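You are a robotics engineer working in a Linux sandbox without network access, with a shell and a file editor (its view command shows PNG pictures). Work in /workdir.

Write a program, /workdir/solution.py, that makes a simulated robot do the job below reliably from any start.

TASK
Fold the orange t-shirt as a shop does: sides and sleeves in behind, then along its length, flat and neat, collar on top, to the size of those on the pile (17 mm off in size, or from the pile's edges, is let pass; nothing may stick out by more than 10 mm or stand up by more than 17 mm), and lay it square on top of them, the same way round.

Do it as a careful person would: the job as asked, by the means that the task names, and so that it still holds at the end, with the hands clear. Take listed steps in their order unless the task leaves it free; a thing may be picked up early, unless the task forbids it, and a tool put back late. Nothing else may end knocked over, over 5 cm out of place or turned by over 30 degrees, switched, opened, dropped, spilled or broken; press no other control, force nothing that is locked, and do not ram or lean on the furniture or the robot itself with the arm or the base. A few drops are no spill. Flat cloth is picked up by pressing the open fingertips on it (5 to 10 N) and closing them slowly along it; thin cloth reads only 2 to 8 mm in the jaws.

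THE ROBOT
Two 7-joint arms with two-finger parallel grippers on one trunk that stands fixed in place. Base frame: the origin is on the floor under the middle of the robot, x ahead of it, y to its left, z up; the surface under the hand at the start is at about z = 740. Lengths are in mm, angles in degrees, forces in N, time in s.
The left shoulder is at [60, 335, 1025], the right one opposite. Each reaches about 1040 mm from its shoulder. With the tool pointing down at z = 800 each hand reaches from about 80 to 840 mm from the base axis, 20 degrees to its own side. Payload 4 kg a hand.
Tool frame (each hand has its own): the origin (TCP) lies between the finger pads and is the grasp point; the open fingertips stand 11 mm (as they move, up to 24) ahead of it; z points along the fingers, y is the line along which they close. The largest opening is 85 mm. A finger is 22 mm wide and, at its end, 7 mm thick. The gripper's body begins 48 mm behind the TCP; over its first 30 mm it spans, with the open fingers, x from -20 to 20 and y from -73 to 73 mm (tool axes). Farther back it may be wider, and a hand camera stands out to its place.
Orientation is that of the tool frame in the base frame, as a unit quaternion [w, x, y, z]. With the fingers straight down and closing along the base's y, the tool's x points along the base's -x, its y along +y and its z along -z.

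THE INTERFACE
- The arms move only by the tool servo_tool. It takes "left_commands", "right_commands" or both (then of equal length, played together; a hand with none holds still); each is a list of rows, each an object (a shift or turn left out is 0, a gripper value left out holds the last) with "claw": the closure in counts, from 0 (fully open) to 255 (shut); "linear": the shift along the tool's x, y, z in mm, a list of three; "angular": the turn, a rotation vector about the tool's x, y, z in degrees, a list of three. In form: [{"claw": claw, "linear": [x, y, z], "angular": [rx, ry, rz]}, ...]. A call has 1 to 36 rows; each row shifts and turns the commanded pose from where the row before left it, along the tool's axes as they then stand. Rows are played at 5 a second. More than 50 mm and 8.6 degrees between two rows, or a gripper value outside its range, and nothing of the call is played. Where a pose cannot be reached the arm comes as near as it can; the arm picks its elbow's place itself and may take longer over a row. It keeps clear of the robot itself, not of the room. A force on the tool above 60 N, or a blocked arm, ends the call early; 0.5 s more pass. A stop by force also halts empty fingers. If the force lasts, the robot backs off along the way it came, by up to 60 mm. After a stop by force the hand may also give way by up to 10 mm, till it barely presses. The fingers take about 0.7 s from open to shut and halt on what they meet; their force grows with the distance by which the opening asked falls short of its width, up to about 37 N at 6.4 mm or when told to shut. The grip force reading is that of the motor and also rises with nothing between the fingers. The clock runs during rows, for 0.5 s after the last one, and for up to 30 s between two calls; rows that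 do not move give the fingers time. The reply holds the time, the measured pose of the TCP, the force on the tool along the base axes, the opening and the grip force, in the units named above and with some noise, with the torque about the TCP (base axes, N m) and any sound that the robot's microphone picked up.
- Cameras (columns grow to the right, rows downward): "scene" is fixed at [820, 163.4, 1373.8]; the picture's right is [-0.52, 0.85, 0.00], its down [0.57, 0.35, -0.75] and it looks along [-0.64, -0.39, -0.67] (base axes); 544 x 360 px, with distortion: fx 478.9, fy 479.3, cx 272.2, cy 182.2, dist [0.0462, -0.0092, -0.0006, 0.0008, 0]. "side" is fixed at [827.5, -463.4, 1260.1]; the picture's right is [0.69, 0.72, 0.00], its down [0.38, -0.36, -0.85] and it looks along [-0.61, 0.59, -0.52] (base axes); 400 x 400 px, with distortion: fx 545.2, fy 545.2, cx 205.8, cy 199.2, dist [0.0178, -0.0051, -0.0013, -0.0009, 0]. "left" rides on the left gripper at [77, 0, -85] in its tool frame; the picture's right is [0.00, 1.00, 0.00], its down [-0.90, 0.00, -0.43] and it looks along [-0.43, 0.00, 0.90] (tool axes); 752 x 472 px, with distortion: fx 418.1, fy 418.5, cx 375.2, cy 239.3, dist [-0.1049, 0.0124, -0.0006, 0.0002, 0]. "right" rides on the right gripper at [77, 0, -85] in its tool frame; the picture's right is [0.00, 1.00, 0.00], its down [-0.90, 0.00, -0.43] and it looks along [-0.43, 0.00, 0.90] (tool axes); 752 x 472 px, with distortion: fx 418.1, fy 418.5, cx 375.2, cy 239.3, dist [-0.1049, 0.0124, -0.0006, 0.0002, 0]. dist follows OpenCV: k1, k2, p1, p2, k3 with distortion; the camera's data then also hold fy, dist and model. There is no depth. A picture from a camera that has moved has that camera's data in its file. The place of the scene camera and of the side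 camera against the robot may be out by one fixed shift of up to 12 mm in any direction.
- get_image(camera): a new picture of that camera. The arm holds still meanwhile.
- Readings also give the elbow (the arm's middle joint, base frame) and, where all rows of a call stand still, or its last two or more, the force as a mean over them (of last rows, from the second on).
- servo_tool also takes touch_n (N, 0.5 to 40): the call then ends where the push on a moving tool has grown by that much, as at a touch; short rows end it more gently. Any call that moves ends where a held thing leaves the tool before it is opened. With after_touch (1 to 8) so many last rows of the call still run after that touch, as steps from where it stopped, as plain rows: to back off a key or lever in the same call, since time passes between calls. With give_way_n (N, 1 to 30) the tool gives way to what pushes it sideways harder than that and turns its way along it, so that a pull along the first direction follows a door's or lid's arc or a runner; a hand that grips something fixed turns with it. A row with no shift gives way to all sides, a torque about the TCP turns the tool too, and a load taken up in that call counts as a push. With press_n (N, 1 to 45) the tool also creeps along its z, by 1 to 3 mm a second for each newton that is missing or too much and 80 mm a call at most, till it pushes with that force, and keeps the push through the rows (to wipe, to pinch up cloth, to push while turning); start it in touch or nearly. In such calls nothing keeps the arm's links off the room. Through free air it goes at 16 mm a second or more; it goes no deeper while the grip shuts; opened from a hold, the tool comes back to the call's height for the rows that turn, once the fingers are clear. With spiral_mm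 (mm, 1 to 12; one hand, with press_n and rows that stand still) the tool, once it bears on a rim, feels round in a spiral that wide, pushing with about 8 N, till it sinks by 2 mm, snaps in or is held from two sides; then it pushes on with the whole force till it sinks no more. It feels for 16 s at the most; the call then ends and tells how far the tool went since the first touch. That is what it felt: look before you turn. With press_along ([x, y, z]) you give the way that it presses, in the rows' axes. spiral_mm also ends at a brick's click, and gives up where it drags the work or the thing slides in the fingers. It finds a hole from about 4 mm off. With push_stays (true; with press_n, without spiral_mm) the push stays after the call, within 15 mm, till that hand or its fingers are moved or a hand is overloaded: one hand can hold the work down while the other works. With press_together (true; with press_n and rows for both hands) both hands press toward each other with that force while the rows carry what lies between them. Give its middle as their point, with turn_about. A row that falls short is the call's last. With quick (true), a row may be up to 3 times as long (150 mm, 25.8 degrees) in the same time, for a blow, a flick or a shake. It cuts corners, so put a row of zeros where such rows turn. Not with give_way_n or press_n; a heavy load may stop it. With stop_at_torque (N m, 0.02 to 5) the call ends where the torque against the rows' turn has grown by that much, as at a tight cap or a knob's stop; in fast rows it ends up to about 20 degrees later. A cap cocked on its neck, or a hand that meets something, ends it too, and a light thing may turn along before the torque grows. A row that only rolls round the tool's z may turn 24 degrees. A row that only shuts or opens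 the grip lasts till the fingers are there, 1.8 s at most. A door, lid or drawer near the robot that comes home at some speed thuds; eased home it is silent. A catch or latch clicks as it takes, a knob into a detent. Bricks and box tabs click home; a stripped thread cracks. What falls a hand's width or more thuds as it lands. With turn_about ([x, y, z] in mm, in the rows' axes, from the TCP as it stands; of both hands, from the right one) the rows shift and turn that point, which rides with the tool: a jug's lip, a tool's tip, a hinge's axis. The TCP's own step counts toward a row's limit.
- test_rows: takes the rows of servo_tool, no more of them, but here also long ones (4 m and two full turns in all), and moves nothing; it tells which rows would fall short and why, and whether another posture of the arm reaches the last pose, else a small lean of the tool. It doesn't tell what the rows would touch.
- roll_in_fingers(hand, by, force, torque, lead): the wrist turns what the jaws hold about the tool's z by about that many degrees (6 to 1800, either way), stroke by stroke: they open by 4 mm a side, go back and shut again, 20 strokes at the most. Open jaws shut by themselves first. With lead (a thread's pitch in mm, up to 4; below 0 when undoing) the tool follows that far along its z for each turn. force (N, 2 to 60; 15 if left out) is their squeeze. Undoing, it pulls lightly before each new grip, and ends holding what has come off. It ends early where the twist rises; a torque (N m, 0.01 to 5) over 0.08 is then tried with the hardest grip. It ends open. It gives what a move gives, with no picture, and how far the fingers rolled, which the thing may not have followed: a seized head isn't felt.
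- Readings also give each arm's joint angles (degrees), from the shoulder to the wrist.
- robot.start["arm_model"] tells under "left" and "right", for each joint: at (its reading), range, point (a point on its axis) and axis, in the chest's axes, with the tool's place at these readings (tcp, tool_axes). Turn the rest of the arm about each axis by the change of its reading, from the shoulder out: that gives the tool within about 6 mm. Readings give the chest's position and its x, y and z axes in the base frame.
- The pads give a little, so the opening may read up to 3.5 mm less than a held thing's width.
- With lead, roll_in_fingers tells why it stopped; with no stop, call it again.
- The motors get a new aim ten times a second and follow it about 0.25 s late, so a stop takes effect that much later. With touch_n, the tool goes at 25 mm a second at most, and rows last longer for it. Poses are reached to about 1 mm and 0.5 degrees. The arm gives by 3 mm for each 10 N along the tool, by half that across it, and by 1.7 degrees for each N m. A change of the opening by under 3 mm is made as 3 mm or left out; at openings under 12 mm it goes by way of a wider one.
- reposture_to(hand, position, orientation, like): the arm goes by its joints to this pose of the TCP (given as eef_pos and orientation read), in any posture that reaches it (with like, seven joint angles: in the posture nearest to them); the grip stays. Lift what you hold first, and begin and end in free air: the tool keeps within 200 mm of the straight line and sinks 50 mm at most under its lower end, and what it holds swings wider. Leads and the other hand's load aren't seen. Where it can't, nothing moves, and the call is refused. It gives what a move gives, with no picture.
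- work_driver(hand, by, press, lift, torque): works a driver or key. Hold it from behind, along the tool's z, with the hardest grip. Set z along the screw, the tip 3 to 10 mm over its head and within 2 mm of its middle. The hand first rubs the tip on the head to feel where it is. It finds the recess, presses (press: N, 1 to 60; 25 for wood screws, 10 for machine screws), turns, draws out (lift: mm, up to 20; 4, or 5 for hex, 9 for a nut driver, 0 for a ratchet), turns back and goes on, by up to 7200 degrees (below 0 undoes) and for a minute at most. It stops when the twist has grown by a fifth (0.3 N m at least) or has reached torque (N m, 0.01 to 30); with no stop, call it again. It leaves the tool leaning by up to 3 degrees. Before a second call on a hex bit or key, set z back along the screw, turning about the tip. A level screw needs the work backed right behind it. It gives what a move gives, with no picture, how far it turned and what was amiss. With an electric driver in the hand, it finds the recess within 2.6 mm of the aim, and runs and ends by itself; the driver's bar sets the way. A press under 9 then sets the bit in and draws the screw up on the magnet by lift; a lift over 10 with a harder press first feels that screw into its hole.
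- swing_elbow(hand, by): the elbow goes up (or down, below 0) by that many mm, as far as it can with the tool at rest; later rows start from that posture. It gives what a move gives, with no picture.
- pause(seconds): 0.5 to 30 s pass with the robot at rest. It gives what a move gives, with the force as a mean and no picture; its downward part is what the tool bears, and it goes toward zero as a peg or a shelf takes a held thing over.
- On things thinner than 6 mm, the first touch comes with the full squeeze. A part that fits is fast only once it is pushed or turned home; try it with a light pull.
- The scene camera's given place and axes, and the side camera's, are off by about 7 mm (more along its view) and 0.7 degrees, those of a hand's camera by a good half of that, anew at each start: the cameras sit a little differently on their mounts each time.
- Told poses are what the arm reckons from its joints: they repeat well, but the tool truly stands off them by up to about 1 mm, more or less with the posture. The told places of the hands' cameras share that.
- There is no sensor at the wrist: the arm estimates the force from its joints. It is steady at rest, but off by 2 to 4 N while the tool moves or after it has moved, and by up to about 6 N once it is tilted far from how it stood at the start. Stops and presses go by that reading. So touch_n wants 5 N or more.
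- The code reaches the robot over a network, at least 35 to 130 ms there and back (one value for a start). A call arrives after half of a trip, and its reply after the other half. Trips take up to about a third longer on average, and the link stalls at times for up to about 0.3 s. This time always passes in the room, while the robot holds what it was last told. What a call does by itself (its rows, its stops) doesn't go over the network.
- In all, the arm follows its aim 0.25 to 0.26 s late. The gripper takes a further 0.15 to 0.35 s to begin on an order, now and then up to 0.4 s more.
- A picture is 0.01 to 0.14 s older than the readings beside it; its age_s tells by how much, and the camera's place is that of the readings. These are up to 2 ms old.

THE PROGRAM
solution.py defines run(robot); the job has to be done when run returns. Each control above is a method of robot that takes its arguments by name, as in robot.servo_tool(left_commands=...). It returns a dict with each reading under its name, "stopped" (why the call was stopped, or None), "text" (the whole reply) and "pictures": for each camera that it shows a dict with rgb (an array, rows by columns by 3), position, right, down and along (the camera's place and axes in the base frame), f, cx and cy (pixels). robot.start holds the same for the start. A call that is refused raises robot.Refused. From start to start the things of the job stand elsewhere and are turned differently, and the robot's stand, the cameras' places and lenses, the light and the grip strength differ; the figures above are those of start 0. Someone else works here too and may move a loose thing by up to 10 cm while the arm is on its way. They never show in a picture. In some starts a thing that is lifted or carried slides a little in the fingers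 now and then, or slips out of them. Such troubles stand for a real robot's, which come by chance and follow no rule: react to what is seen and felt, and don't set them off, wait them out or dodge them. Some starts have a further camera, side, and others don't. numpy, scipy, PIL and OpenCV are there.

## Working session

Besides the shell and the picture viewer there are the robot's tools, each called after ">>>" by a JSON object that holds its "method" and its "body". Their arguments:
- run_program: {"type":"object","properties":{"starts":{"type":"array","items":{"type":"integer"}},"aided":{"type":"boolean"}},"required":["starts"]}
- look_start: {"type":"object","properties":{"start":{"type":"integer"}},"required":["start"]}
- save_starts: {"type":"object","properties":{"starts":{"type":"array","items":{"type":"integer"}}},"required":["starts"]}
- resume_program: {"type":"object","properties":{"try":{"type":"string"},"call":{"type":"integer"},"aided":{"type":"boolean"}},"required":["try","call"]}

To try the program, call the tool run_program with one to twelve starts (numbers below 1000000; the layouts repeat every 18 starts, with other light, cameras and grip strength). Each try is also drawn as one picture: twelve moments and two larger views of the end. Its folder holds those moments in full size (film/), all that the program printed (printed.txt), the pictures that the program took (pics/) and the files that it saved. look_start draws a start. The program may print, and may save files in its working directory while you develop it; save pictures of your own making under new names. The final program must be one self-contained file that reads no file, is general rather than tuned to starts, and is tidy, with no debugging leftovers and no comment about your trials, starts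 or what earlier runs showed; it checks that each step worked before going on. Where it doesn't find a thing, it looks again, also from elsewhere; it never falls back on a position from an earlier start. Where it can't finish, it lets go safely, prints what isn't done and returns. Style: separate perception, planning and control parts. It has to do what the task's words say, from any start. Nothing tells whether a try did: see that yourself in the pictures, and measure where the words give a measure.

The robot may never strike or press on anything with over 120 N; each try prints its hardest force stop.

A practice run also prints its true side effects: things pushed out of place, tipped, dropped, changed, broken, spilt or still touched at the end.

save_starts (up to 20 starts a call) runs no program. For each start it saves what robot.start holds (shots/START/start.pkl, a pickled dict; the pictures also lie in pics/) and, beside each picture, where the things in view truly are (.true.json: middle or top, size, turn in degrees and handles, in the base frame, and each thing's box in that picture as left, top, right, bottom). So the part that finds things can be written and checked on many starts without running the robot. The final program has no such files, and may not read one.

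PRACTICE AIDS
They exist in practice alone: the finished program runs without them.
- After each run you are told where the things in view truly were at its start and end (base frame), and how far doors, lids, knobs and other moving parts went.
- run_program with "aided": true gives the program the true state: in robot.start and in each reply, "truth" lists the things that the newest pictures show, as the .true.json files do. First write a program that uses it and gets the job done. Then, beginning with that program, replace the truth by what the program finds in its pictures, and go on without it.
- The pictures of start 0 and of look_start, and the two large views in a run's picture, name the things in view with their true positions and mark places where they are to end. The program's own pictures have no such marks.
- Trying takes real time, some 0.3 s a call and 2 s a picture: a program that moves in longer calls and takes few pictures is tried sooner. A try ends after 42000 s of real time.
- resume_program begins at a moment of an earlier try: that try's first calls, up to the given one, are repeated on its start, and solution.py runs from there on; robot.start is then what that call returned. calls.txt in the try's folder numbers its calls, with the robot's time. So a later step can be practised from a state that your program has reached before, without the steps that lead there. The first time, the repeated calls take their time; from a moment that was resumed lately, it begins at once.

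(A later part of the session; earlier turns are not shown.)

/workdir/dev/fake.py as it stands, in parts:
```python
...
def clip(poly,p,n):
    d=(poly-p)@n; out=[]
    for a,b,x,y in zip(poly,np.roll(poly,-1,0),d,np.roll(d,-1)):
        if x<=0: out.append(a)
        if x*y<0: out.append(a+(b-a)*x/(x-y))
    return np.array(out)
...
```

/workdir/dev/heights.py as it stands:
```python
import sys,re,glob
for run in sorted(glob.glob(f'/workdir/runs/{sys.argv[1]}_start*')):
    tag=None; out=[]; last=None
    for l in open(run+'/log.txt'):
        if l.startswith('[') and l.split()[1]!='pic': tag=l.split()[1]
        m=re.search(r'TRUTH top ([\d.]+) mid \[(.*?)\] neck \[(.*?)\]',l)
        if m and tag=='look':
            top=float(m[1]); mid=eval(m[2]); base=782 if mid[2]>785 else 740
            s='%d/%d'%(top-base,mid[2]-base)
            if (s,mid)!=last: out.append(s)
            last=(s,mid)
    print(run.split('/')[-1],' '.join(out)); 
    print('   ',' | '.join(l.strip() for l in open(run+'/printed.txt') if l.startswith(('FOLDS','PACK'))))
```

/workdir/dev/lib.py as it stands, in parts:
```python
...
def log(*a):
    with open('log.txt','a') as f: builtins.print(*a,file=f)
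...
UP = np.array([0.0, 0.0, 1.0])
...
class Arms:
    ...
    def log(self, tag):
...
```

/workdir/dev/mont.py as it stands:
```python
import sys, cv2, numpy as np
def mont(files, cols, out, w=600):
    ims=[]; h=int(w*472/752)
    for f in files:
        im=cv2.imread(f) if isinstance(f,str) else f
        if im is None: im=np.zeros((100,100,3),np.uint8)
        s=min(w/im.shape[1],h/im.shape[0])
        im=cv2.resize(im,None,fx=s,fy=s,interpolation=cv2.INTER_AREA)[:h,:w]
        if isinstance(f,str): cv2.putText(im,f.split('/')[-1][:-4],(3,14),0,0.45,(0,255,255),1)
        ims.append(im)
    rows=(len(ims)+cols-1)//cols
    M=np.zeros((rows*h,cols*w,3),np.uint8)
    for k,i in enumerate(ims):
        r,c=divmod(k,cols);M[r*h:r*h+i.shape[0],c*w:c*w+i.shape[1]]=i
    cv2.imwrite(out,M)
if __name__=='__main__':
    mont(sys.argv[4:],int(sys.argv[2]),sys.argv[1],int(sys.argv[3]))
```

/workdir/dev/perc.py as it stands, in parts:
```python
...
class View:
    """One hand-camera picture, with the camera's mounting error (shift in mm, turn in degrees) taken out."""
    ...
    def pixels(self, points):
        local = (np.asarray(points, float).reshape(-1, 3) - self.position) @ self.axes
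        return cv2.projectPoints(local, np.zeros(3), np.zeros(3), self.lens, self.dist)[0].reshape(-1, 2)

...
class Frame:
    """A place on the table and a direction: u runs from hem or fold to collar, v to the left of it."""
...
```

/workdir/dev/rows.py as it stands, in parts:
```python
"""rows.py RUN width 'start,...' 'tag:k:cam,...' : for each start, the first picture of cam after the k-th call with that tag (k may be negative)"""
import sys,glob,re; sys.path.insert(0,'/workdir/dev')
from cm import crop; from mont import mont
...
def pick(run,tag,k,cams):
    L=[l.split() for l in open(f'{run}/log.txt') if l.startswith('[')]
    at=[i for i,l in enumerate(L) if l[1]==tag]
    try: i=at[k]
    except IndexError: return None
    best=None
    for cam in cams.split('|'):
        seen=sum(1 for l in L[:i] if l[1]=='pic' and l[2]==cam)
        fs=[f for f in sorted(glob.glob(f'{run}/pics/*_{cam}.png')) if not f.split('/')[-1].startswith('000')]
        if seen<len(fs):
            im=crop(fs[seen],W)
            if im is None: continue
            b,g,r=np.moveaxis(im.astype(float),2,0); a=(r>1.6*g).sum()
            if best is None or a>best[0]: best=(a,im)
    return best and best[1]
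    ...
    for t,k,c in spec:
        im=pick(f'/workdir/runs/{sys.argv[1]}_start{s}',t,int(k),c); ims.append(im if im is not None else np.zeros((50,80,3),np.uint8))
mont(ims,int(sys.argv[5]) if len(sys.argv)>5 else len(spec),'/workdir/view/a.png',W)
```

>>> {"method": "run_program", "body": {"starts": [11,7,5,13,0,8], "aided": true}}

```text
start 11: the program ran to its end; ended at 207 s after 113 calls; force stops 0; side effects: none; picture: runs/008_start11/film.png
truly, at the start (base frame, mm): orange t-shirt middle [528.0, 53.0, 742.0], its own corners (two of the hem, then the upper outer ends) [[297.0, -114.0, 742.0], [296.0, 219.0, 742.0], [641.0, 306.0, 743.0], [644.0, -199.0, 743.0]], the middle of its top edge [731.0, 54.0, 742.0], 100% lying open; folded blue t-shirt middle [503.0, -468.0, 771.0], turned -96.0 degrees; folded teal t-shirt middle [513.0, -470.0, 750.0], turned -99.0 degrees
truly, at the end (base frame, mm): orange t-shirt middle [499.0, -465.0, 792.0], its own corners (two of the hem, then the upper outer ends) [[590.0, -437.0, 795.0], [583.0, -501.0, 791.0], [532.0, -421.0, 791.0], [534.0, -511.0, 795.0]], the middle of its top edge [609.0, -478.0, 783.0], 27% lying open; folded blue t-shirt middle [503.0, -468.0, 771.0], turned -96.0 degrees; folded teal t-shirt middle [513.0, -470.0, 750.0], turned -99.0 degrees
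PILE [ 504.6 -466.4] -5.3  218 x 178
PINCH {'left': '2.3 z742.1', 'right': '3.6 z742.8'}
FOLDS [292.4   6.3] -0.7 {-1: array([96.8, 95. ])} 1.2
PINCH {'right': '2.9 z742.9', 'left': '2.9 z742.0'}
FOLDS [289.4   6.7] -0.1 {-1: array([96. , 96.4]), 1: array([80.6, 90.3])} 1.1
PINCH {'left': '6.0 z744.1', 'right': '4.4 z745.6'}
PACK [376.7   3.4] -180.0  226 x 187 True
PINCH {'left': '4.7 z744.3'}
PACK [470.5  35.1] 6.0  223 x 186 True
BETA 0 [-92.  93.]
PINCH {'left': '6.0 z746.9', 'right': '5.2 z747.0'}
WIDTHS 5.2 4.4
PACK [ 509.6 -466.9] -2.6  215 x 189 True
OFF 94 up 15
PACK [ 512.2 -464.6] -3.6  219 x 189 True

start 7: the program ran to its end; ended at 195 s after 113 calls; force stops 0; side effects: none; picture: runs/008_start7/film.png
truly, at the start (base frame, mm): orange t-shirt middle [506.0, 168.0, 742.0], its own corners (two of the hem, then the upper outer ends) [[246.0, 50.0, 742.0], [311.0, 377.0, 742.0], [668.0, 393.0, 743.0], [569.0, -102.0, 743.0]], the middle of its top edge [705.0, 128.0, 742.0], 100% lying open; folded blue t-shirt middle [357.0, -230.0, 771.0], turned -95.0 degrees; folded teal t-shirt middle [367.0, -232.0, 750.0], turned -97.0 degrees; glazed planter middle [835.0, 590.0, 825.0], turned -90.0 degrees
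truly, at the end (base frame, mm): orange t-shirt middle [403.0, -13.0, 761.0], its own corners (two of the hem, then the upper outer ends) [[482.0, 12.0, 743.0], [479.0, -78.0, 745.0], [442.0, -78.0, 764.0], [422.0, -53.0, 757.0]], the middle of its top edge [487.0, -37.0, 758.0], 24% lying open; folded blue t-shirt middle [357.0, -230.0, 771.0], turned -95.0 degrees; folded teal t-shirt middle [367.0, -232.0, 750.0], turned -97.0 degrees
PILE [ 356.5 -230.3] -4.0  221 x 180
PINCH {'left': '2.5 z741.9', 'right': '2.9 z741.8'}
FOLDS [286.1  55.5] -0.6 {-1: array([91.4, 91.8])} 0.8
PINCH {'right': '2.9 z741.9', 'left': '2.9 z741.9'}
FOLDS [284.   52.9] 0.5 {-1: array([88.8, 93.3]), 1: array([88.2, 92.7])} 1.0
PINCH {'left': '6.8 z744.2', 'right': '6.1 z744.7'}
PACK [366.8  54.1] -179.4  224 x 191 True
PINCH {'left': '7.2 z744.0'}
PACK [463.9  81.5] 0.0  223 x 185 True
BETA 0 [-91.  92.]
PINCH {'left': '7.6 z746.7', 'right': '7.6 z747.1'}
WIDTHS 7.2 6.8
PACK [417.6 -33.2] -18.5  183 x 183 False
PACK [419.1 -15.9] -17.8  191 x 169 True

start 5: the program ran to its end; ended at 186 s after 113 calls; force stops 0; side effects: none; picture: runs/008_start5/film.png
truly, at the start (base frame, mm): orange t-shirt middle [506.0, 164.0, 742.0], its own corners (two of the hem, then the upper outer ends) [[248.0, 43.0, 742.0], [309.0, 370.0, 742.0], [664.0, 391.0, 742.0], [572.0, -105.0, 743.0]], the middle of its top edge [705.0, 127.0, 742.0], 100% lying open; folded blue t-shirt middle [484.0, -319.0, 771.0], turned -89.0 degrees; folded teal t-shirt middle [494.0, -316.0, 750.0], turned -92.0 degrees
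truly, at the end (base frame, mm): orange t-shirt middle [470.0, -312.0, 794.0], its own corners (two of the hem, then the upper outer ends) [[558.0, -273.0, 792.0], [551.0, -338.0, 791.0], [482.0, -366.0, 790.0], [488.0, -275.0, 790.0]], the middle of its top edge [584.0, -312.0, 783.0], 27% lying open; folded blue t-shirt middle [484.0, -319.0, 771.0], turned -89.0 degrees; folded teal t-shirt middle [494.0, -316.0, 750.0], turned -92.0 degrees
PILE [ 484.6 -317.9] 1.2  220 x 179
PINCH {'left': '2.4 z742.2', 'right': '2.8 z742.1'}
FOLDS [288.5   7.6] -0.6 {-1: array([97.2, 92.7])} 0.8
PINCH {'right': '2.8 z742.0', 'left': '3.6 z742.2'}
FOLDS [283.1   1.7] 1.4 {-1: array([95.4, 93.6]), 1: array([85.4, 92.5])} 0.8
PINCH {'left': '4.0 z744.9', 'right': '5.2 z744.0'}
PACK [364.9  -0.2] -178.7  227 x 190 True
PINCH {'left': '4.0 z743.8'}
PACK [470.1  29.3] -1.1  225 x 187 True
BETA 0 [-92.  93.]
PINCH {'left': '4.8 z747.2', 'right': '4.4 z749.0'}
WIDTHS 4.4 4.0
PACK [ 484.5 -317. ] 5.1  215 x 185 True
PACK [ 483.3 -311.1] 0.5  224 x 190 True

start 13: the program ran to its end; ended at 187 s after 113 calls; force stops 0; side effects: none; picture: runs/008_start13/film.png
truly, at the start (base frame, mm): orange t-shirt middle [527.0, 83.0, 742.0], its own corners (two of the hem, then the upper outer ends) [[272.0, -44.0, 742.0], [325.0, 284.0, 742.0], [680.0, 314.0, 743.0], [600.0, -184.0, 743.0]], the middle of its top edge [727.0, 51.0, 742.0], 100% lying open; folded blue t-shirt middle [537.0, -482.0, 771.0], turned -61.0 degrees; folded teal t-shirt middle [543.0, -477.0, 750.0], turned -64.0 degrees
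truly, at the end (base frame, mm): orange t-shirt middle [509.0, -434.0, 786.0], its own corners (two of the hem, then the upper outer ends) [[566.0, -343.0, 759.0], [495.0, -347.0, 752.0], [562.0, -437.0, 783.0], [488.0, -395.0, 785.0]], the middle of its top edge [619.0, -418.0, 783.0], 29% lying open; folded blue t-shirt middle [537.0, -482.0, 771.0], turned -61.0 degrees; folded teal t-shirt middle [543.0, -477.0, 750.0], turned -64.0 degrees
PILE [ 537.5 -479. ] 29.4  218 x 179
PINCH {'left': '3.6 z742.0', 'right': '3.2 z741.3'}
FOLDS [291.4  12.7] -2.8 {-1: array([91.9, 84.7])} 0.7
PINCH {'right': '2.4 z741.4', 'left': '2.8 z741.8'}
FOLDS [289.3  11.7] -1.8 {-1: array([93.5, 85.3]), 1: array([ 90.2, 100.1])} 0.7
PINCH {'left': '6.8 z744.0', 'right': '6.0 z743.5'}
PACK [369.3  11.1] -179.1  229 x 195 True
PINCH {'left': '4.0 z750.3'}
PACK [466.8  47.9] 3.3  221 x 190 True
BETA 0 [-94.  94.]
PINCH {'left': '8.0 z747.8', 'right': '4.0 z747.6'}
OFF 74 lay 5
WIDTHS 4.4 4.0
OFF 79 release 6
PACK [ 527.5 -456.6] 17.8  235 x 229 False
PACK [ 530.3 -445.2] 4.1  235 x 222 False

start 0: the program ran to its end; ended at 207 s after 114 calls; force stops 0; side effects: none; picture: runs/008_start0/film.png
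truly, at the start (base frame, mm): orange t-shirt middle [488.0, -122.0, 742.0], its own corners (two of the hem, then the upper outer ends) [[292.0, -329.0, 742.0], [229.0, -2.0, 742.0], [553.0, 148.0, 743.0], [648.0, -348.0, 743.0]], the middle of its top edge [687.0, -83.0, 742.0], 100% lying open; folded blue t-shirt middle [442.0, -524.0, 771.0], turned -120.0 degrees; folded teal t-shirt middle [450.0, -521.0, 750.0], turned -123.0 degrees
truly, at the end (base frame, mm): orange t-shirt middle [445.0, -497.0, 793.0], its own corners (two of the hem, then the upper outer ends) [[527.0, -542.0, 795.0], [474.0, -589.0, 788.0], [488.0, -491.0, 803.0], [492.0, -435.0, 791.0]], the middle of its top edge [541.0, -568.0, 783.0], 28% lying open; folded blue t-shirt middle [442.0, -524.0, 771.0], turned -120.0 degrees; folded teal t-shirt middle [450.0, -521.0, 750.0], turned -123.0 degrees
PILE [ 442.8 -523.9] -29.6  220 x 179
PINCH {'right': '1.9 z742.0', 'left': '2.9 z741.9'}
FOLDS [287.5  -5.2] 0.3 {1: array([91.6, 96.4])} 1.2
PINCH {'left': '1.9 z741.9', 'right': '2.9 z741.6'}
FOLDS [285.9 -12.5] 0.7 {1: array([95.1, 99. ]), -1: array([90.7, 87. ])} 1.0
PINCH {'left': '3.6 z744.3', 'right': '5.5 z743.9'}
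PACK [369.5  -6. ] -176.0  225 x 193 True
PINCH {'left': '4.3 z743.9'}
PACK [470.3  31.4] 2.3  225 x 186 True
BETA 16 [-90.  93.]
PINCH {'left': '6.5 z750.2', 'right': '7.2 z745.8'}
WIDTHS 4.8 6.5
PACK [ 443.  -525.6] -32.1  208 x 193 False
OFF 94 stroke 11
OFF 97 down 11
PACK [ 453.4 -507.1] -36.4  236 x 197 False

start 8: the program ran to its end; ended at 195 s after 113 calls; force stops 0; side effects: none; picture: runs/008_start8/film.png
truly, at the start (base frame, mm): orange t-shirt middle [515.0, 81.0, 742.0], its own corners (two of the hem, then the upper outer ends) [[281.0, -82.0, 742.0], [287.0, 251.0, 742.0], [634.0, 331.0, 743.0], [625.0, -173.0, 743.0]], the middle of its top edge [718.0, 77.0, 742.0], 100% lying open; folded blue t-shirt middle [425.0, -360.0, 771.0], turned -91.0 degrees; folded teal t-shirt middle [435.0, -358.0, 750.0], turned -94.0 degrees
truly, at the end (base frame, mm): orange t-shirt middle [418.0, -373.0, 792.0], its own corners (two of the hem, then the upper outer ends) [[501.0, -319.0, 791.0], [506.0, -385.0, 791.0], [449.0, -318.0, 792.0], [452.0, -416.0, 795.0]], the middle of its top edge [529.0, -363.0, 783.0], 28% lying open; folded blue t-shirt middle [425.0, -360.0, 771.0], turned -91.0 degrees; folded teal t-shirt middle [435.0, -358.0, 750.0], turned -94.0 degrees
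PILE [ 425.8 -359.5] -0.1  220 x 180
PINCH {'left': '2.0 z742.0', 'right': '2.8 z741.9'}
FOLDS [286.6   3.8] -0.2 {-1: array([97.8, 91.7])} 0.9
PINCH {'right': '2.5 z741.9', 'left': '4.0 z741.9'}
FOLDS [281.3  -0. ] 1.4 {-1: array([96.6, 93.1]), 1: array([85.6, 89.9])} 0.9
PINCH {'left': '6.8 z744.4', 'right': '5.5 z744.2'}
PACK [368.7  -2.2] -178.5  226 x 190 True
PINCH {'left': '4.0 z745.8'}
PACK [468.5  31.6] 6.5  226 x 188 True
BETA 0 [-93.  94.]
PINCH {'left': '13.2 z746.1', 'right': '6.8 z746.8'}
WIDTHS 6.8 6.5
PACK [ 430.5 -361.6] 1.9  218 x 184 True
PACK [ 430.  -370.9] 7.4  225 x 196 True
```

```bash
cd /workdir; python3 dev/heights.py 008 | grep -v FOLDS; for s in 11 7 5 13 0 8; do grep TRUTH runs/008_start$s/log.txt | tail -14 | awk '{printf "%d ", $3-782}'; echo; done; python3 dev/rows.py 008 320 11,7,5,13,0,8 'release:2:right,release:3:right,release:4:right,release:4:scene|side,up:-1:scene|side' 5
```

```text
008_start0 9/2 19/4 23/7 37/13 36/13 39/14 42/11
008_start11 9/2 20/4 22/6 39/12 45/12 33/13 30/10
008_start13 8/2 21/4 23/7 37/12 38/12 46/13 35/4
008_start5 10/2 20/4 21/6 45/14 42/14 48/16 36/12
008_start7 8/2 24/4 24/7 35/13 37/13 53/21
008_start8 8/2 19/4 24/6 34/12 38/12 46/15 32/10
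118 117 39 33 33 33 33 34 33 30 30 30 30 30 
119 119 38 11 11 11 11 11 11 11 11 11 11 11 
120 116 48 48 48 48 48 42 42 37 36 36 36 36 
118 115 52 46 46 46 46 55 53 35 35 35 35 35 
119 118 39 39 39 39 39 68 42 42 42 42 42 42 
119 118 50 46 46 46 46 33 33 32 32 32 32 32 
```

View /workdir/view/a.png

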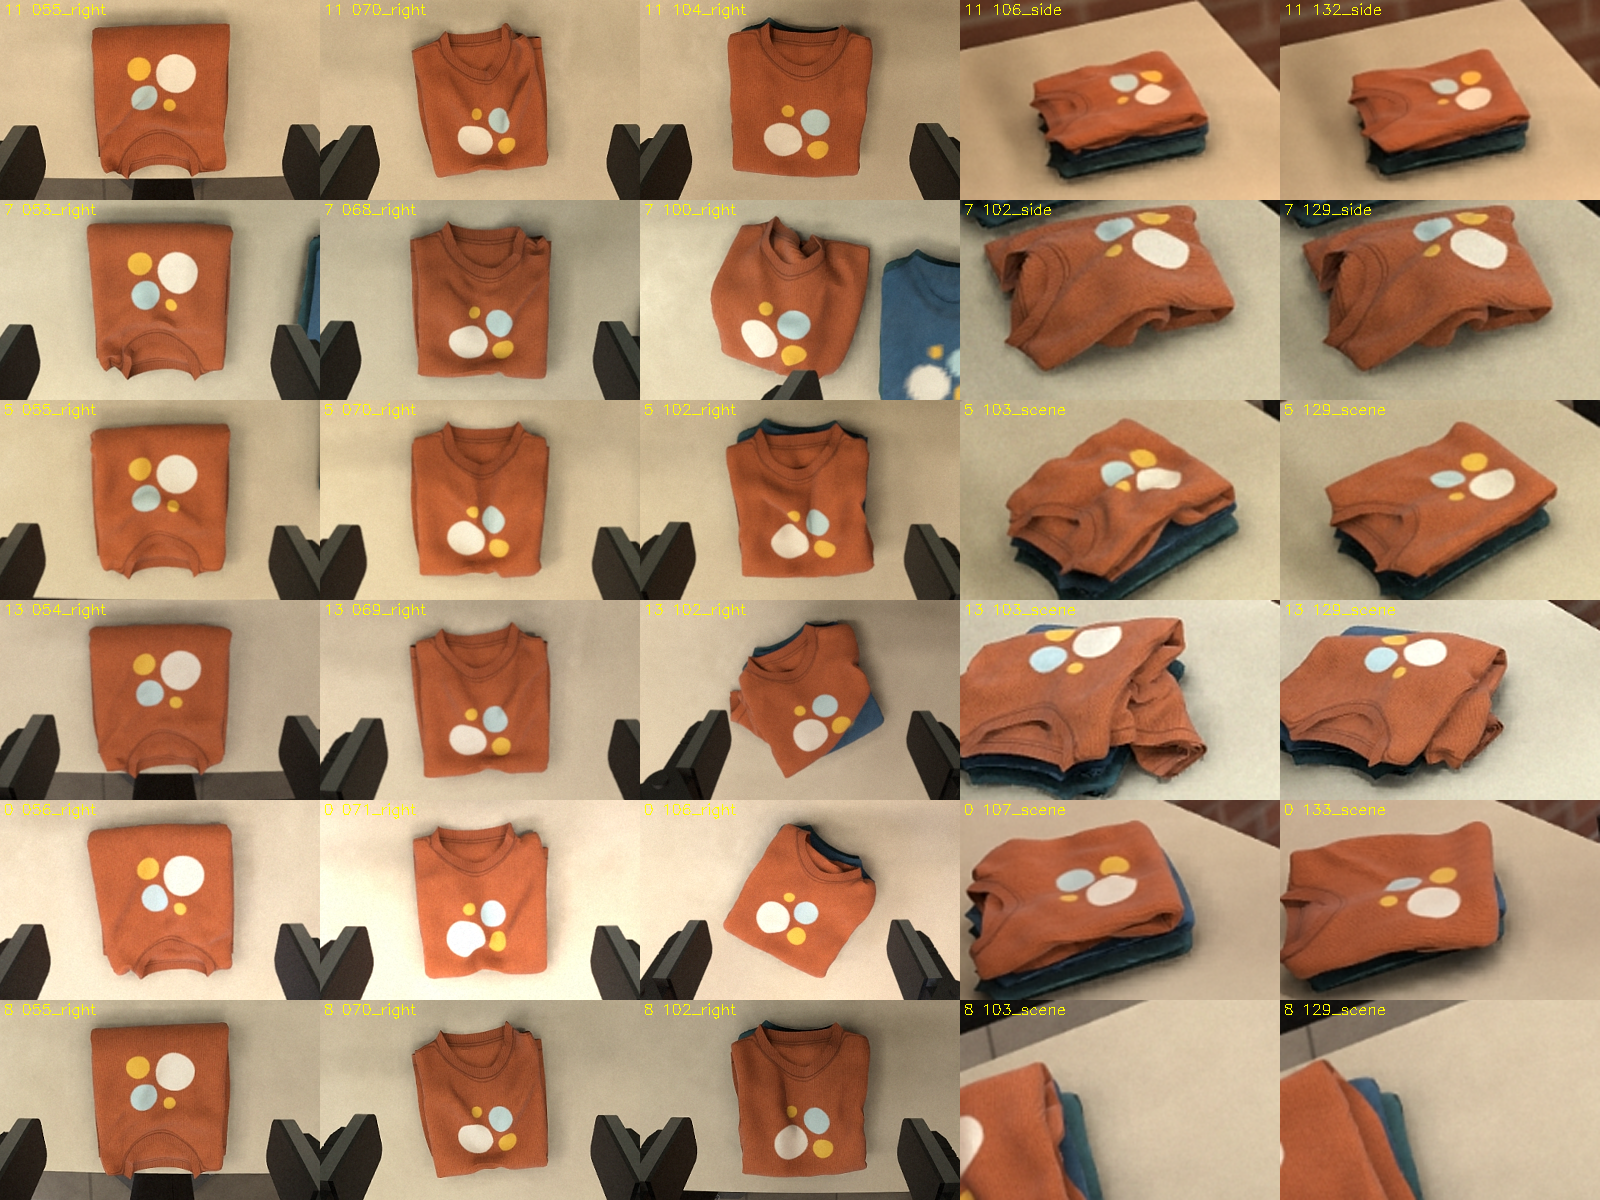

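```bash
cd /workdir; python3 dev/rows.py 008 400 13,7 'pinch:-1:left,pinch:-1:right,lift:0:left,lift:0:right,lift:0:scene,lift:0:side,carry:0:left,carry:0:right,lay:0:left,lay:0:right,lay:0:scene,lay:0:side' 4;  for s in 13 7; do echo "== $s"; awk '/^\[/{tag=$2} tag=="pinch"||tag=="lift"||tag=="lay"||tag=="carry"||tag=="release"{print}' runs/008_start$s/log.txt | grep -v TRUTH | tail -19 | cut -c1-220; done
```

```text
== 13
      left [349.2  35.2 847.7] yaw 270 lean [-0.2 -0.2] F [0.7, -0.5, 0.3] w 41.6 g 0.1 [61, 27, 22, 108, -13, 47, -123]
      right [ 480.1 -399.8 1048. ] yaw -180 lean [ 0.5 -0.3] F [0.2, 0.1, 1.8] w 84.8 g 0.0 [-15, 17, -8, 82, 2, 82, 8]
[63] pinch t=128.1 real=1717 stop=None
      left [460.5 110.3 747.8] yaw 183 lean [-0.8  8.9] F [0.0, 3.1, 9.1] w 8.0 g 8.1 [11, 42, -17, 109, 8, 26, -34]
      right [467.3 -12.9 747.6] yaw -177 lean [ 0.2 -9.1] F [0.9, -1.5, 8.5] w 4.0 g 35.3 [21, 46, -18, 97, 10, 33, -39]
[66] lift t=130.6 real=1822 stop=None
      left [461.4  97.8 882.6] yaw 184 lean [-1.7 29.6] F [-0.6, -0.3, -2.0] w 4.4 g 36.2 [-23, 35, -48, 110, -5, 34, -16]
      right [465.1  -0.8 883.4] yaw -177 lean [  1.9 -29.5] F [0.8, 0.2, 1.9] w 4.0 g 36.2 [-7, 39, -44, 101, -2, 37, -22]
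[71] carry t=135.3 real=2030 stop=None
      left [ 508.9 -436.2  883.3] yaw 209 lean [-17.2  30.9] F [0.5, 0.3, -0.8] w 4.4 g 35.9 [59, 66, -1, 32, 0, 47, -88]
      right [ 560.1 -522.2  878. ] yaw -150 lean [ 14.7 -26.3] F [-0.2, -1.2, 1.9] w 4.0 g 36.2 [-42, 66, -43, 41, 17, 104, 43]
[74] lay t=137.8 real=2145 stop=None
      left [ 503.5 -424.5  801.1] yaw 210 lean [-25.9  45.6] F [0.5, -0.1, 3.4] w 4.4 g 35.5 [58, 63, -2, 68, 0, -4, -88]
      right [ 565.9 -535.8  796.4] yaw -151 lean [ 18.5 -32.3] F [0.9, -0.7, 3.0] w 4.0 g 36.1 [-39, 80, -41, 25, 17, 111, 50]
      OFF 5.2
[79] release t=142.1 real=2349 stop=None
      left [ 476.2 -375.6  875.6] yaw 210 lean [-25.3  44.9] F [0.7, 0.0, -1.7] w 12.4 g 0.0 [57, 50, -3, 82, -2, -4, -86]
      right [ 592.9 -584.2  876.2] yaw -150 lean [  8.5 -25.8] F [0.4, 0.8, 1.0] w 12.0 g 0.2 [-41, 71, -40, 23, 18, 110, 52]
      OFF 5.6
== 7
      right [ 479.2 -399.5 1049.9] yaw -180 lean [0.1 0. ] F [-0.5, -0.9, 2.5] w 84.7 g 0.1 [-14, 16, -7, 82, 2, 82, 8]
[50] release t=118.8 real=1472 stop=None
      left [349.   75.  848.7] yaw 271 lean [-0.1  0.6] F [0.0, -0.8, -0.5] w 41.2 g 0.1 [60, 24, 26, 114, -16, 44, -116]
      right [ 479.3 -399.5 1049.8] yaw -180 lean [0.1 0. ] F [-0.6, -1.2, 1.7] w 84.7 g 0.0 [-14, 16, -6, 82, 2, 82, 8]
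[62] pinch t=134.2 real=1674 stop=None
      left [461.4 140.8 746.7] yaw 180 lean [-0.4  9.2] F [0.1, 1.8, 8.6] w 7.6 g 13.3 [11, 40, -11, 111, -3, 26, -17]
      right [461.4  22.7 747.1] yaw -180 lean [-0.2 -8.9] F [-0.5, -2.9, 7.5] w 7.6 g 7.9 [27, 47, -16, 94, 8, 34, -44]
[65] lift t=137.1 real=1813 stop=None
      left [460.4 128.1 882.2] yaw 180 lean [ 0.3 40. ] F [0.9, 0.8, -0.5] w 7.2 g 10.4 [-35, 41, -49, 111, -17, 36, 8]
      right [460.6  34.3 882.7] yaw -180 lean [ -0.  -40.1] F [0.0, -0.4, -0.5] w 6.8 g 4.6 [-14, 46, -54, 106, -2, 24, -22]
[70] carry t=140.2 real=1952 stop=None
      left [ 357.  -184.3  880.2] yaw 176 lean [ 2.8 39.8] F [1.2, 1.5, 0.4] w 7.2 g 10.5 [19, 40, -38, 106, -25, 15, -17]
      right [ 351.2 -275.6  881.9] yaw -184 lean [ -2.5 -40.1] F [0.5, 0.1, -0.6] w 6.8 g 4.6 [-76, 46, -70, 126, 4, 42, 4]
[73] lay t=142.7 real=2066 stop=None
      left [ 359.9 -167.3  797.3] yaw 176 lean [ 3.6 52.1] F [1.6, 0.1, 2.1] w 7.2 g 10.1 [0, 68, -58, 115, -14, -9, -2]
      right [ 349.4 -292.4  795.4] yaw -184 lean [ -3.7 -51.6] F [1.2, 1.4, 2.7] w 6.8 g 4.7 [-78, 68, -59, 124, 13, 37, 14]
[78] release t=146.5 real=2208 stop=None
      left [ 363.  -112.7  877.2] yaw 176 lean [ 3.5 52. ] F [1.4, 0.6, -0.9] w 12.3 g 0.1 [-11, 55, -62, 120, -17, 1, -5]
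      right [ 345.9 -347.3  875.5] yaw -184 lean [ -3.7 -51.6] F [-1.5, 0.1, -1.2] w 11.6 g 0.0 [-87, 60, -68, 116, 7, 55, 15]
```

View /workdir/view/a.png

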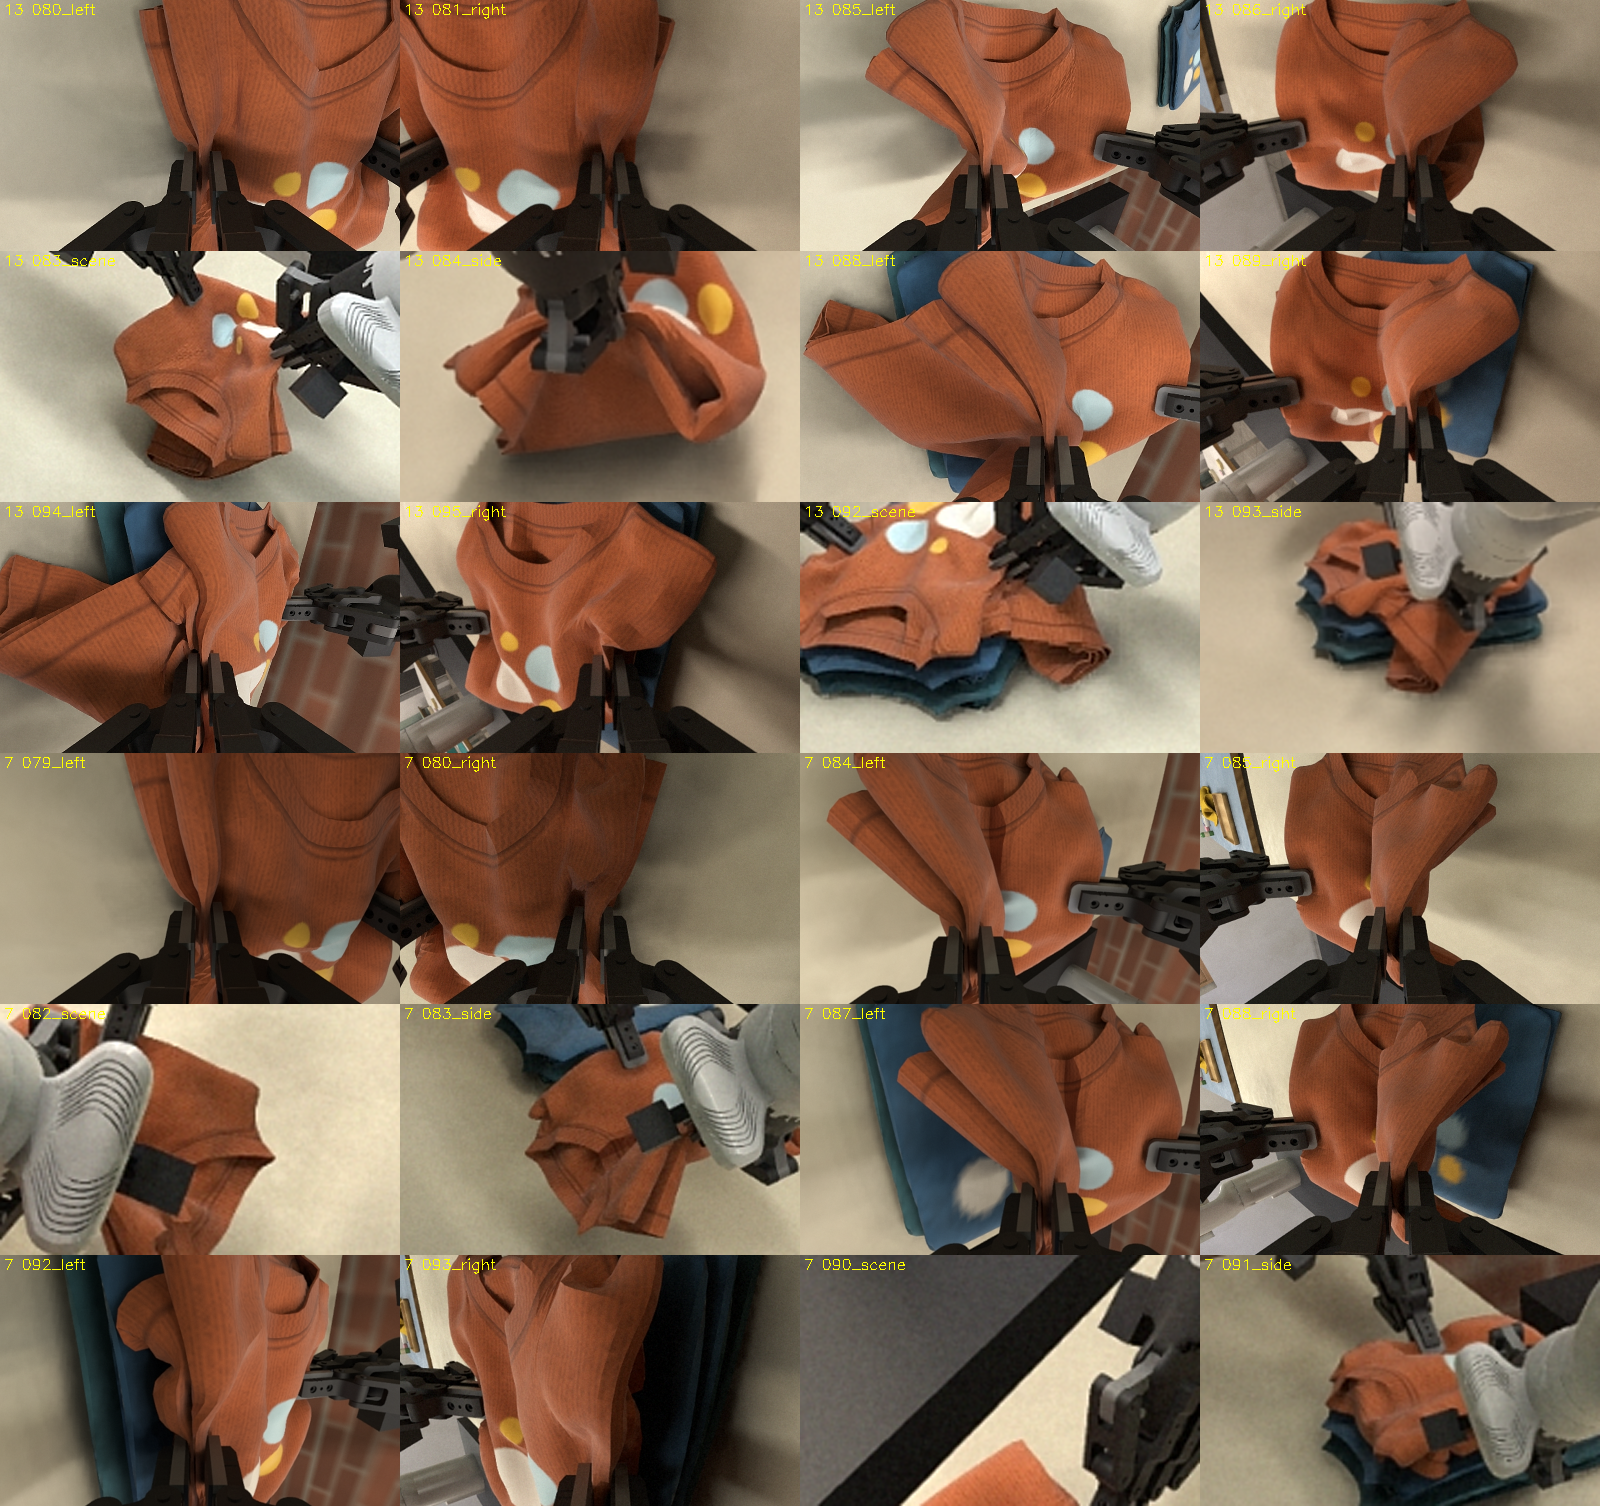

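```bash
cd /workdir; cat > dev/zoom.py <<'E'
"""zoom.py 'run_start,...' tag k cam x0 y0 x1 y1 cols width"""
import sys,glob; sys.path.insert(0,'/workdir/dev')
import numpy as np, cv2
from mont import mont
def path(run,tag,k,cam,skip=0):
    L=[l.split() for l in open(f'{run}/log.txt') if l.startswith('[')]
    at=[i for i,l in enumerate(L) if l[1]==tag]; i=at[k]
    seen=sum(1 for l in L[:i] if l[1]=='pic' and l[2]==cam)
    fs=[f for f in sorted(glob.glob(f'{run}/pics/*_{cam}.png')) if not f.split('/')[-1].startswith('000')]
    return fs[seen+skip]
if __name__=='__main__':
    runs,tag,k,cams=sys.argv[1:5]; x0,y0,x1,y1,cols,W=map(int,sys.argv[5:11]); ims=[]
    for r in runs.split(','):
        for cam in cams.split(','):
            im=cv2.imread(path('/workdir/runs/'+r.replace('_','_start'),tag,int(k),cam))[y0:y1,x0:x1]
            im=cv2.resize(im,(W,int(W*im.shape[0]/im.shape[1]))); cv2.putText(im,r+' '+cam,(2,14),0,0.5,(0,255,255),1); ims.append(im)
    mont(ims,cols,'/workdir/view/a.png',W)
E
python3 dev/zoom.py 007_3,007_16,008_13,007_11,007_7,007_0,007_13,008_11,008_7,008_5,008_0,008_8 pinch -1 right 250 100 570 420 4 400
```

```text
(no output)
```

View /workdir/view/a.png

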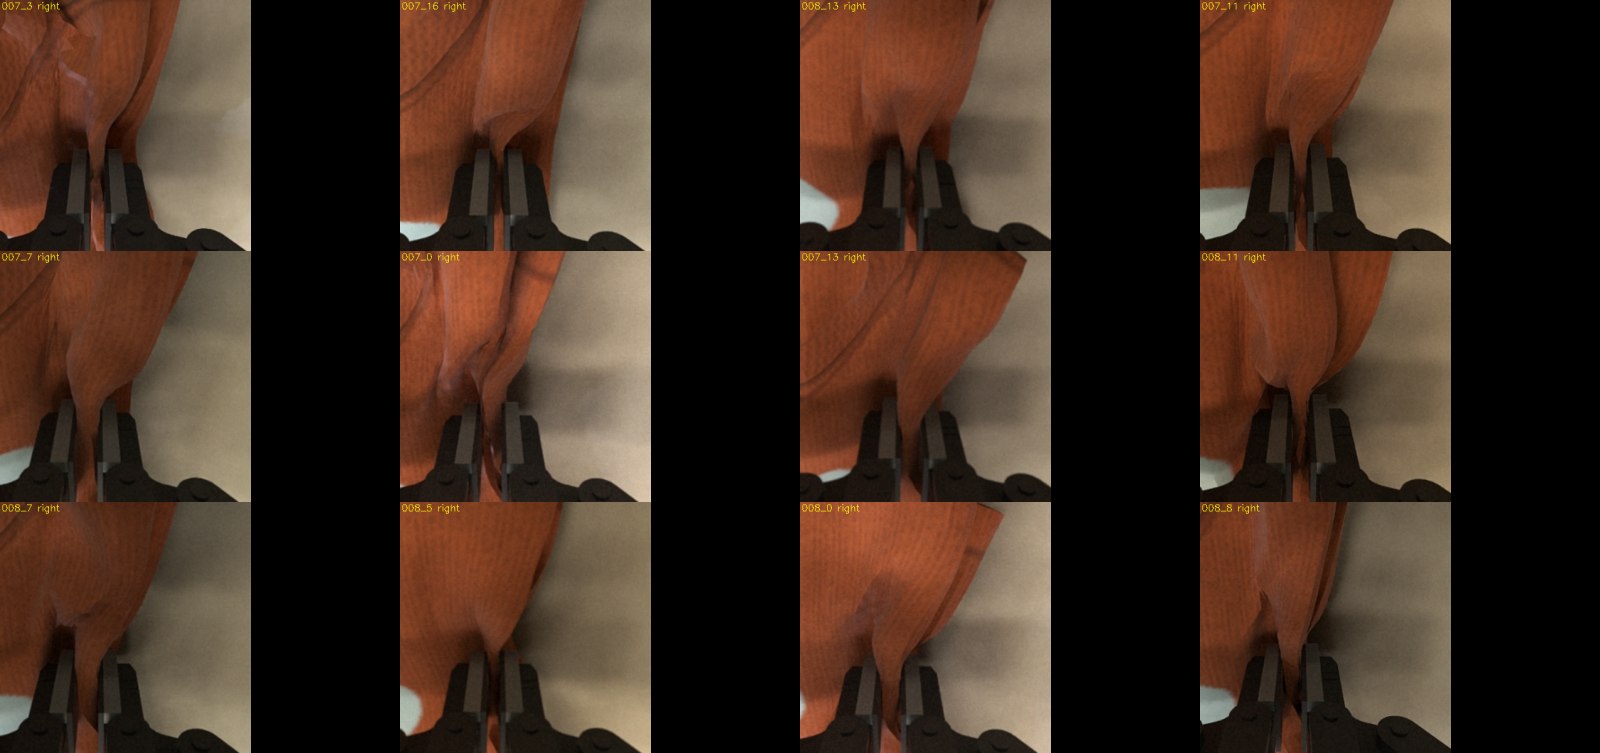

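```bash
cd /workdir; cat runs/008_start11/pics/104_right.json | head -c 700; echo; grep -A3 SURVEY runs/008_start11/log.txt | head -20; cat > dev/hmap.py <<'E'
import sys,glob,json,re; sys.path.insert(0,'/workdir/dev')
import numpy as np, cv2
from PIL import Image
g={}; exec(open('/workdir/dev/lib.py').read()+open('/workdir/dev/perc.py').read(),g); globals().update({k:v for k,v in g.items() if not k.startswith('__')})
from mont import mont
def load(f,mount):
    p=json.load(open(f.replace('.png','.json'))); p['rgb']=np.array(Image.open(f).convert('RGB')); return View('right',p,mount)
def mounts(run):
    t=open(run+'/log.txt').read(); m=re.search(r"'right': array\((\[.*?\])\)",t[t.index('SURVEY'):],re.S); return np.array(eval(m[1]))
def hmap(views,centre,yaw,base,res=1.5):
    F=Frame(np.array(centre),yaw); us=np.arange(135,-135,-res); vs=np.arange(120,-120,-res)
    P=F.at(0,0)+us[:,None,None]*F.u+vs[None,:,None]*F.v
    zs=np.arange(-6,60,1.0); cost=[]; cols=[]
    grey=[np.log(v.rgb.mean(2)+8) for v in views]; grey=[x-cv2.GaussianBlur(x,(0,0),6) for x in grey]
    for z in zs:
        S=[]
        for v,x in zip(views,grey):
            px=v.pixels(P+UP*(base+z)).astype(np.float32).reshape(*P.shape[:2],2); S.append(cv2.remap(x,px[...,0],px[...,1],cv2.INTER_LINEAR))
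            if v is views[0]: cols.append(cv2.remap(v.rgb,px[...,0],px[...,1],cv2.INTER_LINEAR))
        B=lambda a:cv2.GaussianBlur(a,(0,0),5/res); c=0
        for i in range(len(S)):
            for j in range(i): c=c+B(S[i]*S[j])/np.sqrt(B(S[i]**2)*B(S[j]**2)+1e-12)
        cost.append(cv2.GaussianBlur(c/3,(0,0),2/res))
    cost=np.array(cost); k=cost.argmax(0); H=cv2.medianBlur(zs[k].astype(np.float32),5); col=np.take_along_axis(np.array(cols),k[None,...,None],0)[0]
    m=(col[...,0]>1.45*col[...,1]).astype(np.uint8); m=cv2.morphologyEx(m,cv2.MORPH_OPEN,np.ones((3,3)))
    c=max(cv2.findContours(m,cv2.RETR_EXTERNAL,cv2.CHAIN_APPROX_NONE)[0],key=cv2.contourArea); m=cv2.erode(cv2.fillPoly(m*0,[c],1),np.ones((5,5)))>0
    return H,m,cost.max(0),col
if __name__=='__main__':
    ims=[]
    for s in sys.argv[2].split(','):
        run=f'/workdir/runs/{sys.argv[1]}_start{s}'; mt=mounts(run); T=open(run+'/log.txt').read().split('\n')
        fs=[f for f in sorted(glob.glob(f'{run}/pics/*_right.png')) if not f.split('/')[-1].startswith('000')]
        n=-1; tag=None; groups=[]; top=None
        for l in T:
            if l.startswith('['):
                w=l.split()
                if w[1]!='pic': tag=w[1]
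                elif w[2]=='right':
                    n+=1
                    if tag=='look': cur=[n]
                    if tag=='stereo':
                        cur.append(n)
                        if len(cur)==3: groups.append((cur,pack,top,mid))
            if l.startswith('PACK'): m=re.search(r'array\(\[(.*?)\]\), yaw=(?:np.float64\()?([-\d.e]+)',l); pack=([float(x) for x in m[1].split(',')],float(m[2]))
            if 'TRUTH' in l: top=float(l.split()[2]); mid=eval(re.search(r'mid (\[.*?\])',l)[1])
        for cur,pack,top,mid in groups:
            base=782 if mid[2]>780 else 740
            H,m,q,col=hmap([load(fs[i],mt) for i in cur],*pack,base)
            im=cv2.applyColorMap(np.clip(H*5,0,255).astype(np.uint8),cv2.COLORMAP_TURBO); im[~m]//=4
            im=cv2.resize(im,None,fx=2,fy=2); h=H[m&(q>0.3)]
            t='%s true%d med%d p90 %d p99 %d q%.2f'%(s,top-base,np.median(h),np.percentile(h,90),np.percentile(h,99),np.median(q[m])); print(t)
            cv2.putText(im,t,(2,14),0,0.45,(255,255,255),1); ims.append(im)
    rows=[np.hstack((ims[i:i+6]+[ims[0]*0]*6)[:6]) for i in range(0,len(ims),6)]; cv2.imwrite('/workdir/view/a.png',np.vstack(rows))
E
time python3 dev/hmap.py 008 11,5,0,8
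```

```text
{"position": [629.5, -466.7, 1195.3], "right": [-0.002, -1.0, 0.0053], "down": [-0.9831, 0.0029, 0.1827], "along": [-0.1827, -0.0049, -0.9831], "f": 418.1, "cx": 375.2, "cy": 239.3, "fy": 418.5, "dist": [-0.1049, 0.0124, -0.0006, 0.0002, 0], "model": "radial", "age_s": 0.034}
SURVEY Frame(origin=array([296. ,  51.5]), yaw=np.float64(0.3458922925865613)) array([[  0. , 165.2],
       [263.4, 165.2],
       [247.6, 203.9],
       [341.5, 261.6],
11 true45 med20 p90 33 p99 39 q0.79
11 true33 med23 p90 29 p99 46 q0.83
11 true30 med19 p90 23 p99 46 q0.82
5 true42 med21 p90 31 p99 45 q0.85
5 true48 med27 p90 38 p99 51 q0.86
5 true36 med22 p90 28 p99 53 q0.86
0 true36 med22 p90 30 p99 53 q0.84
0 true39 med25 p90 32 p99 38 q0.84
0 true42 med21 p90 27 p99 39 q0.82
8 true38 med21 p90 31 p99 45 q0.82
8 true46 med24 p90 35 p99 49 q0.80
8 true32 med20 p90 25 p99 33 q0.80
real	0m14.095s
user	0m13.658s
sys	0m0.542s
```

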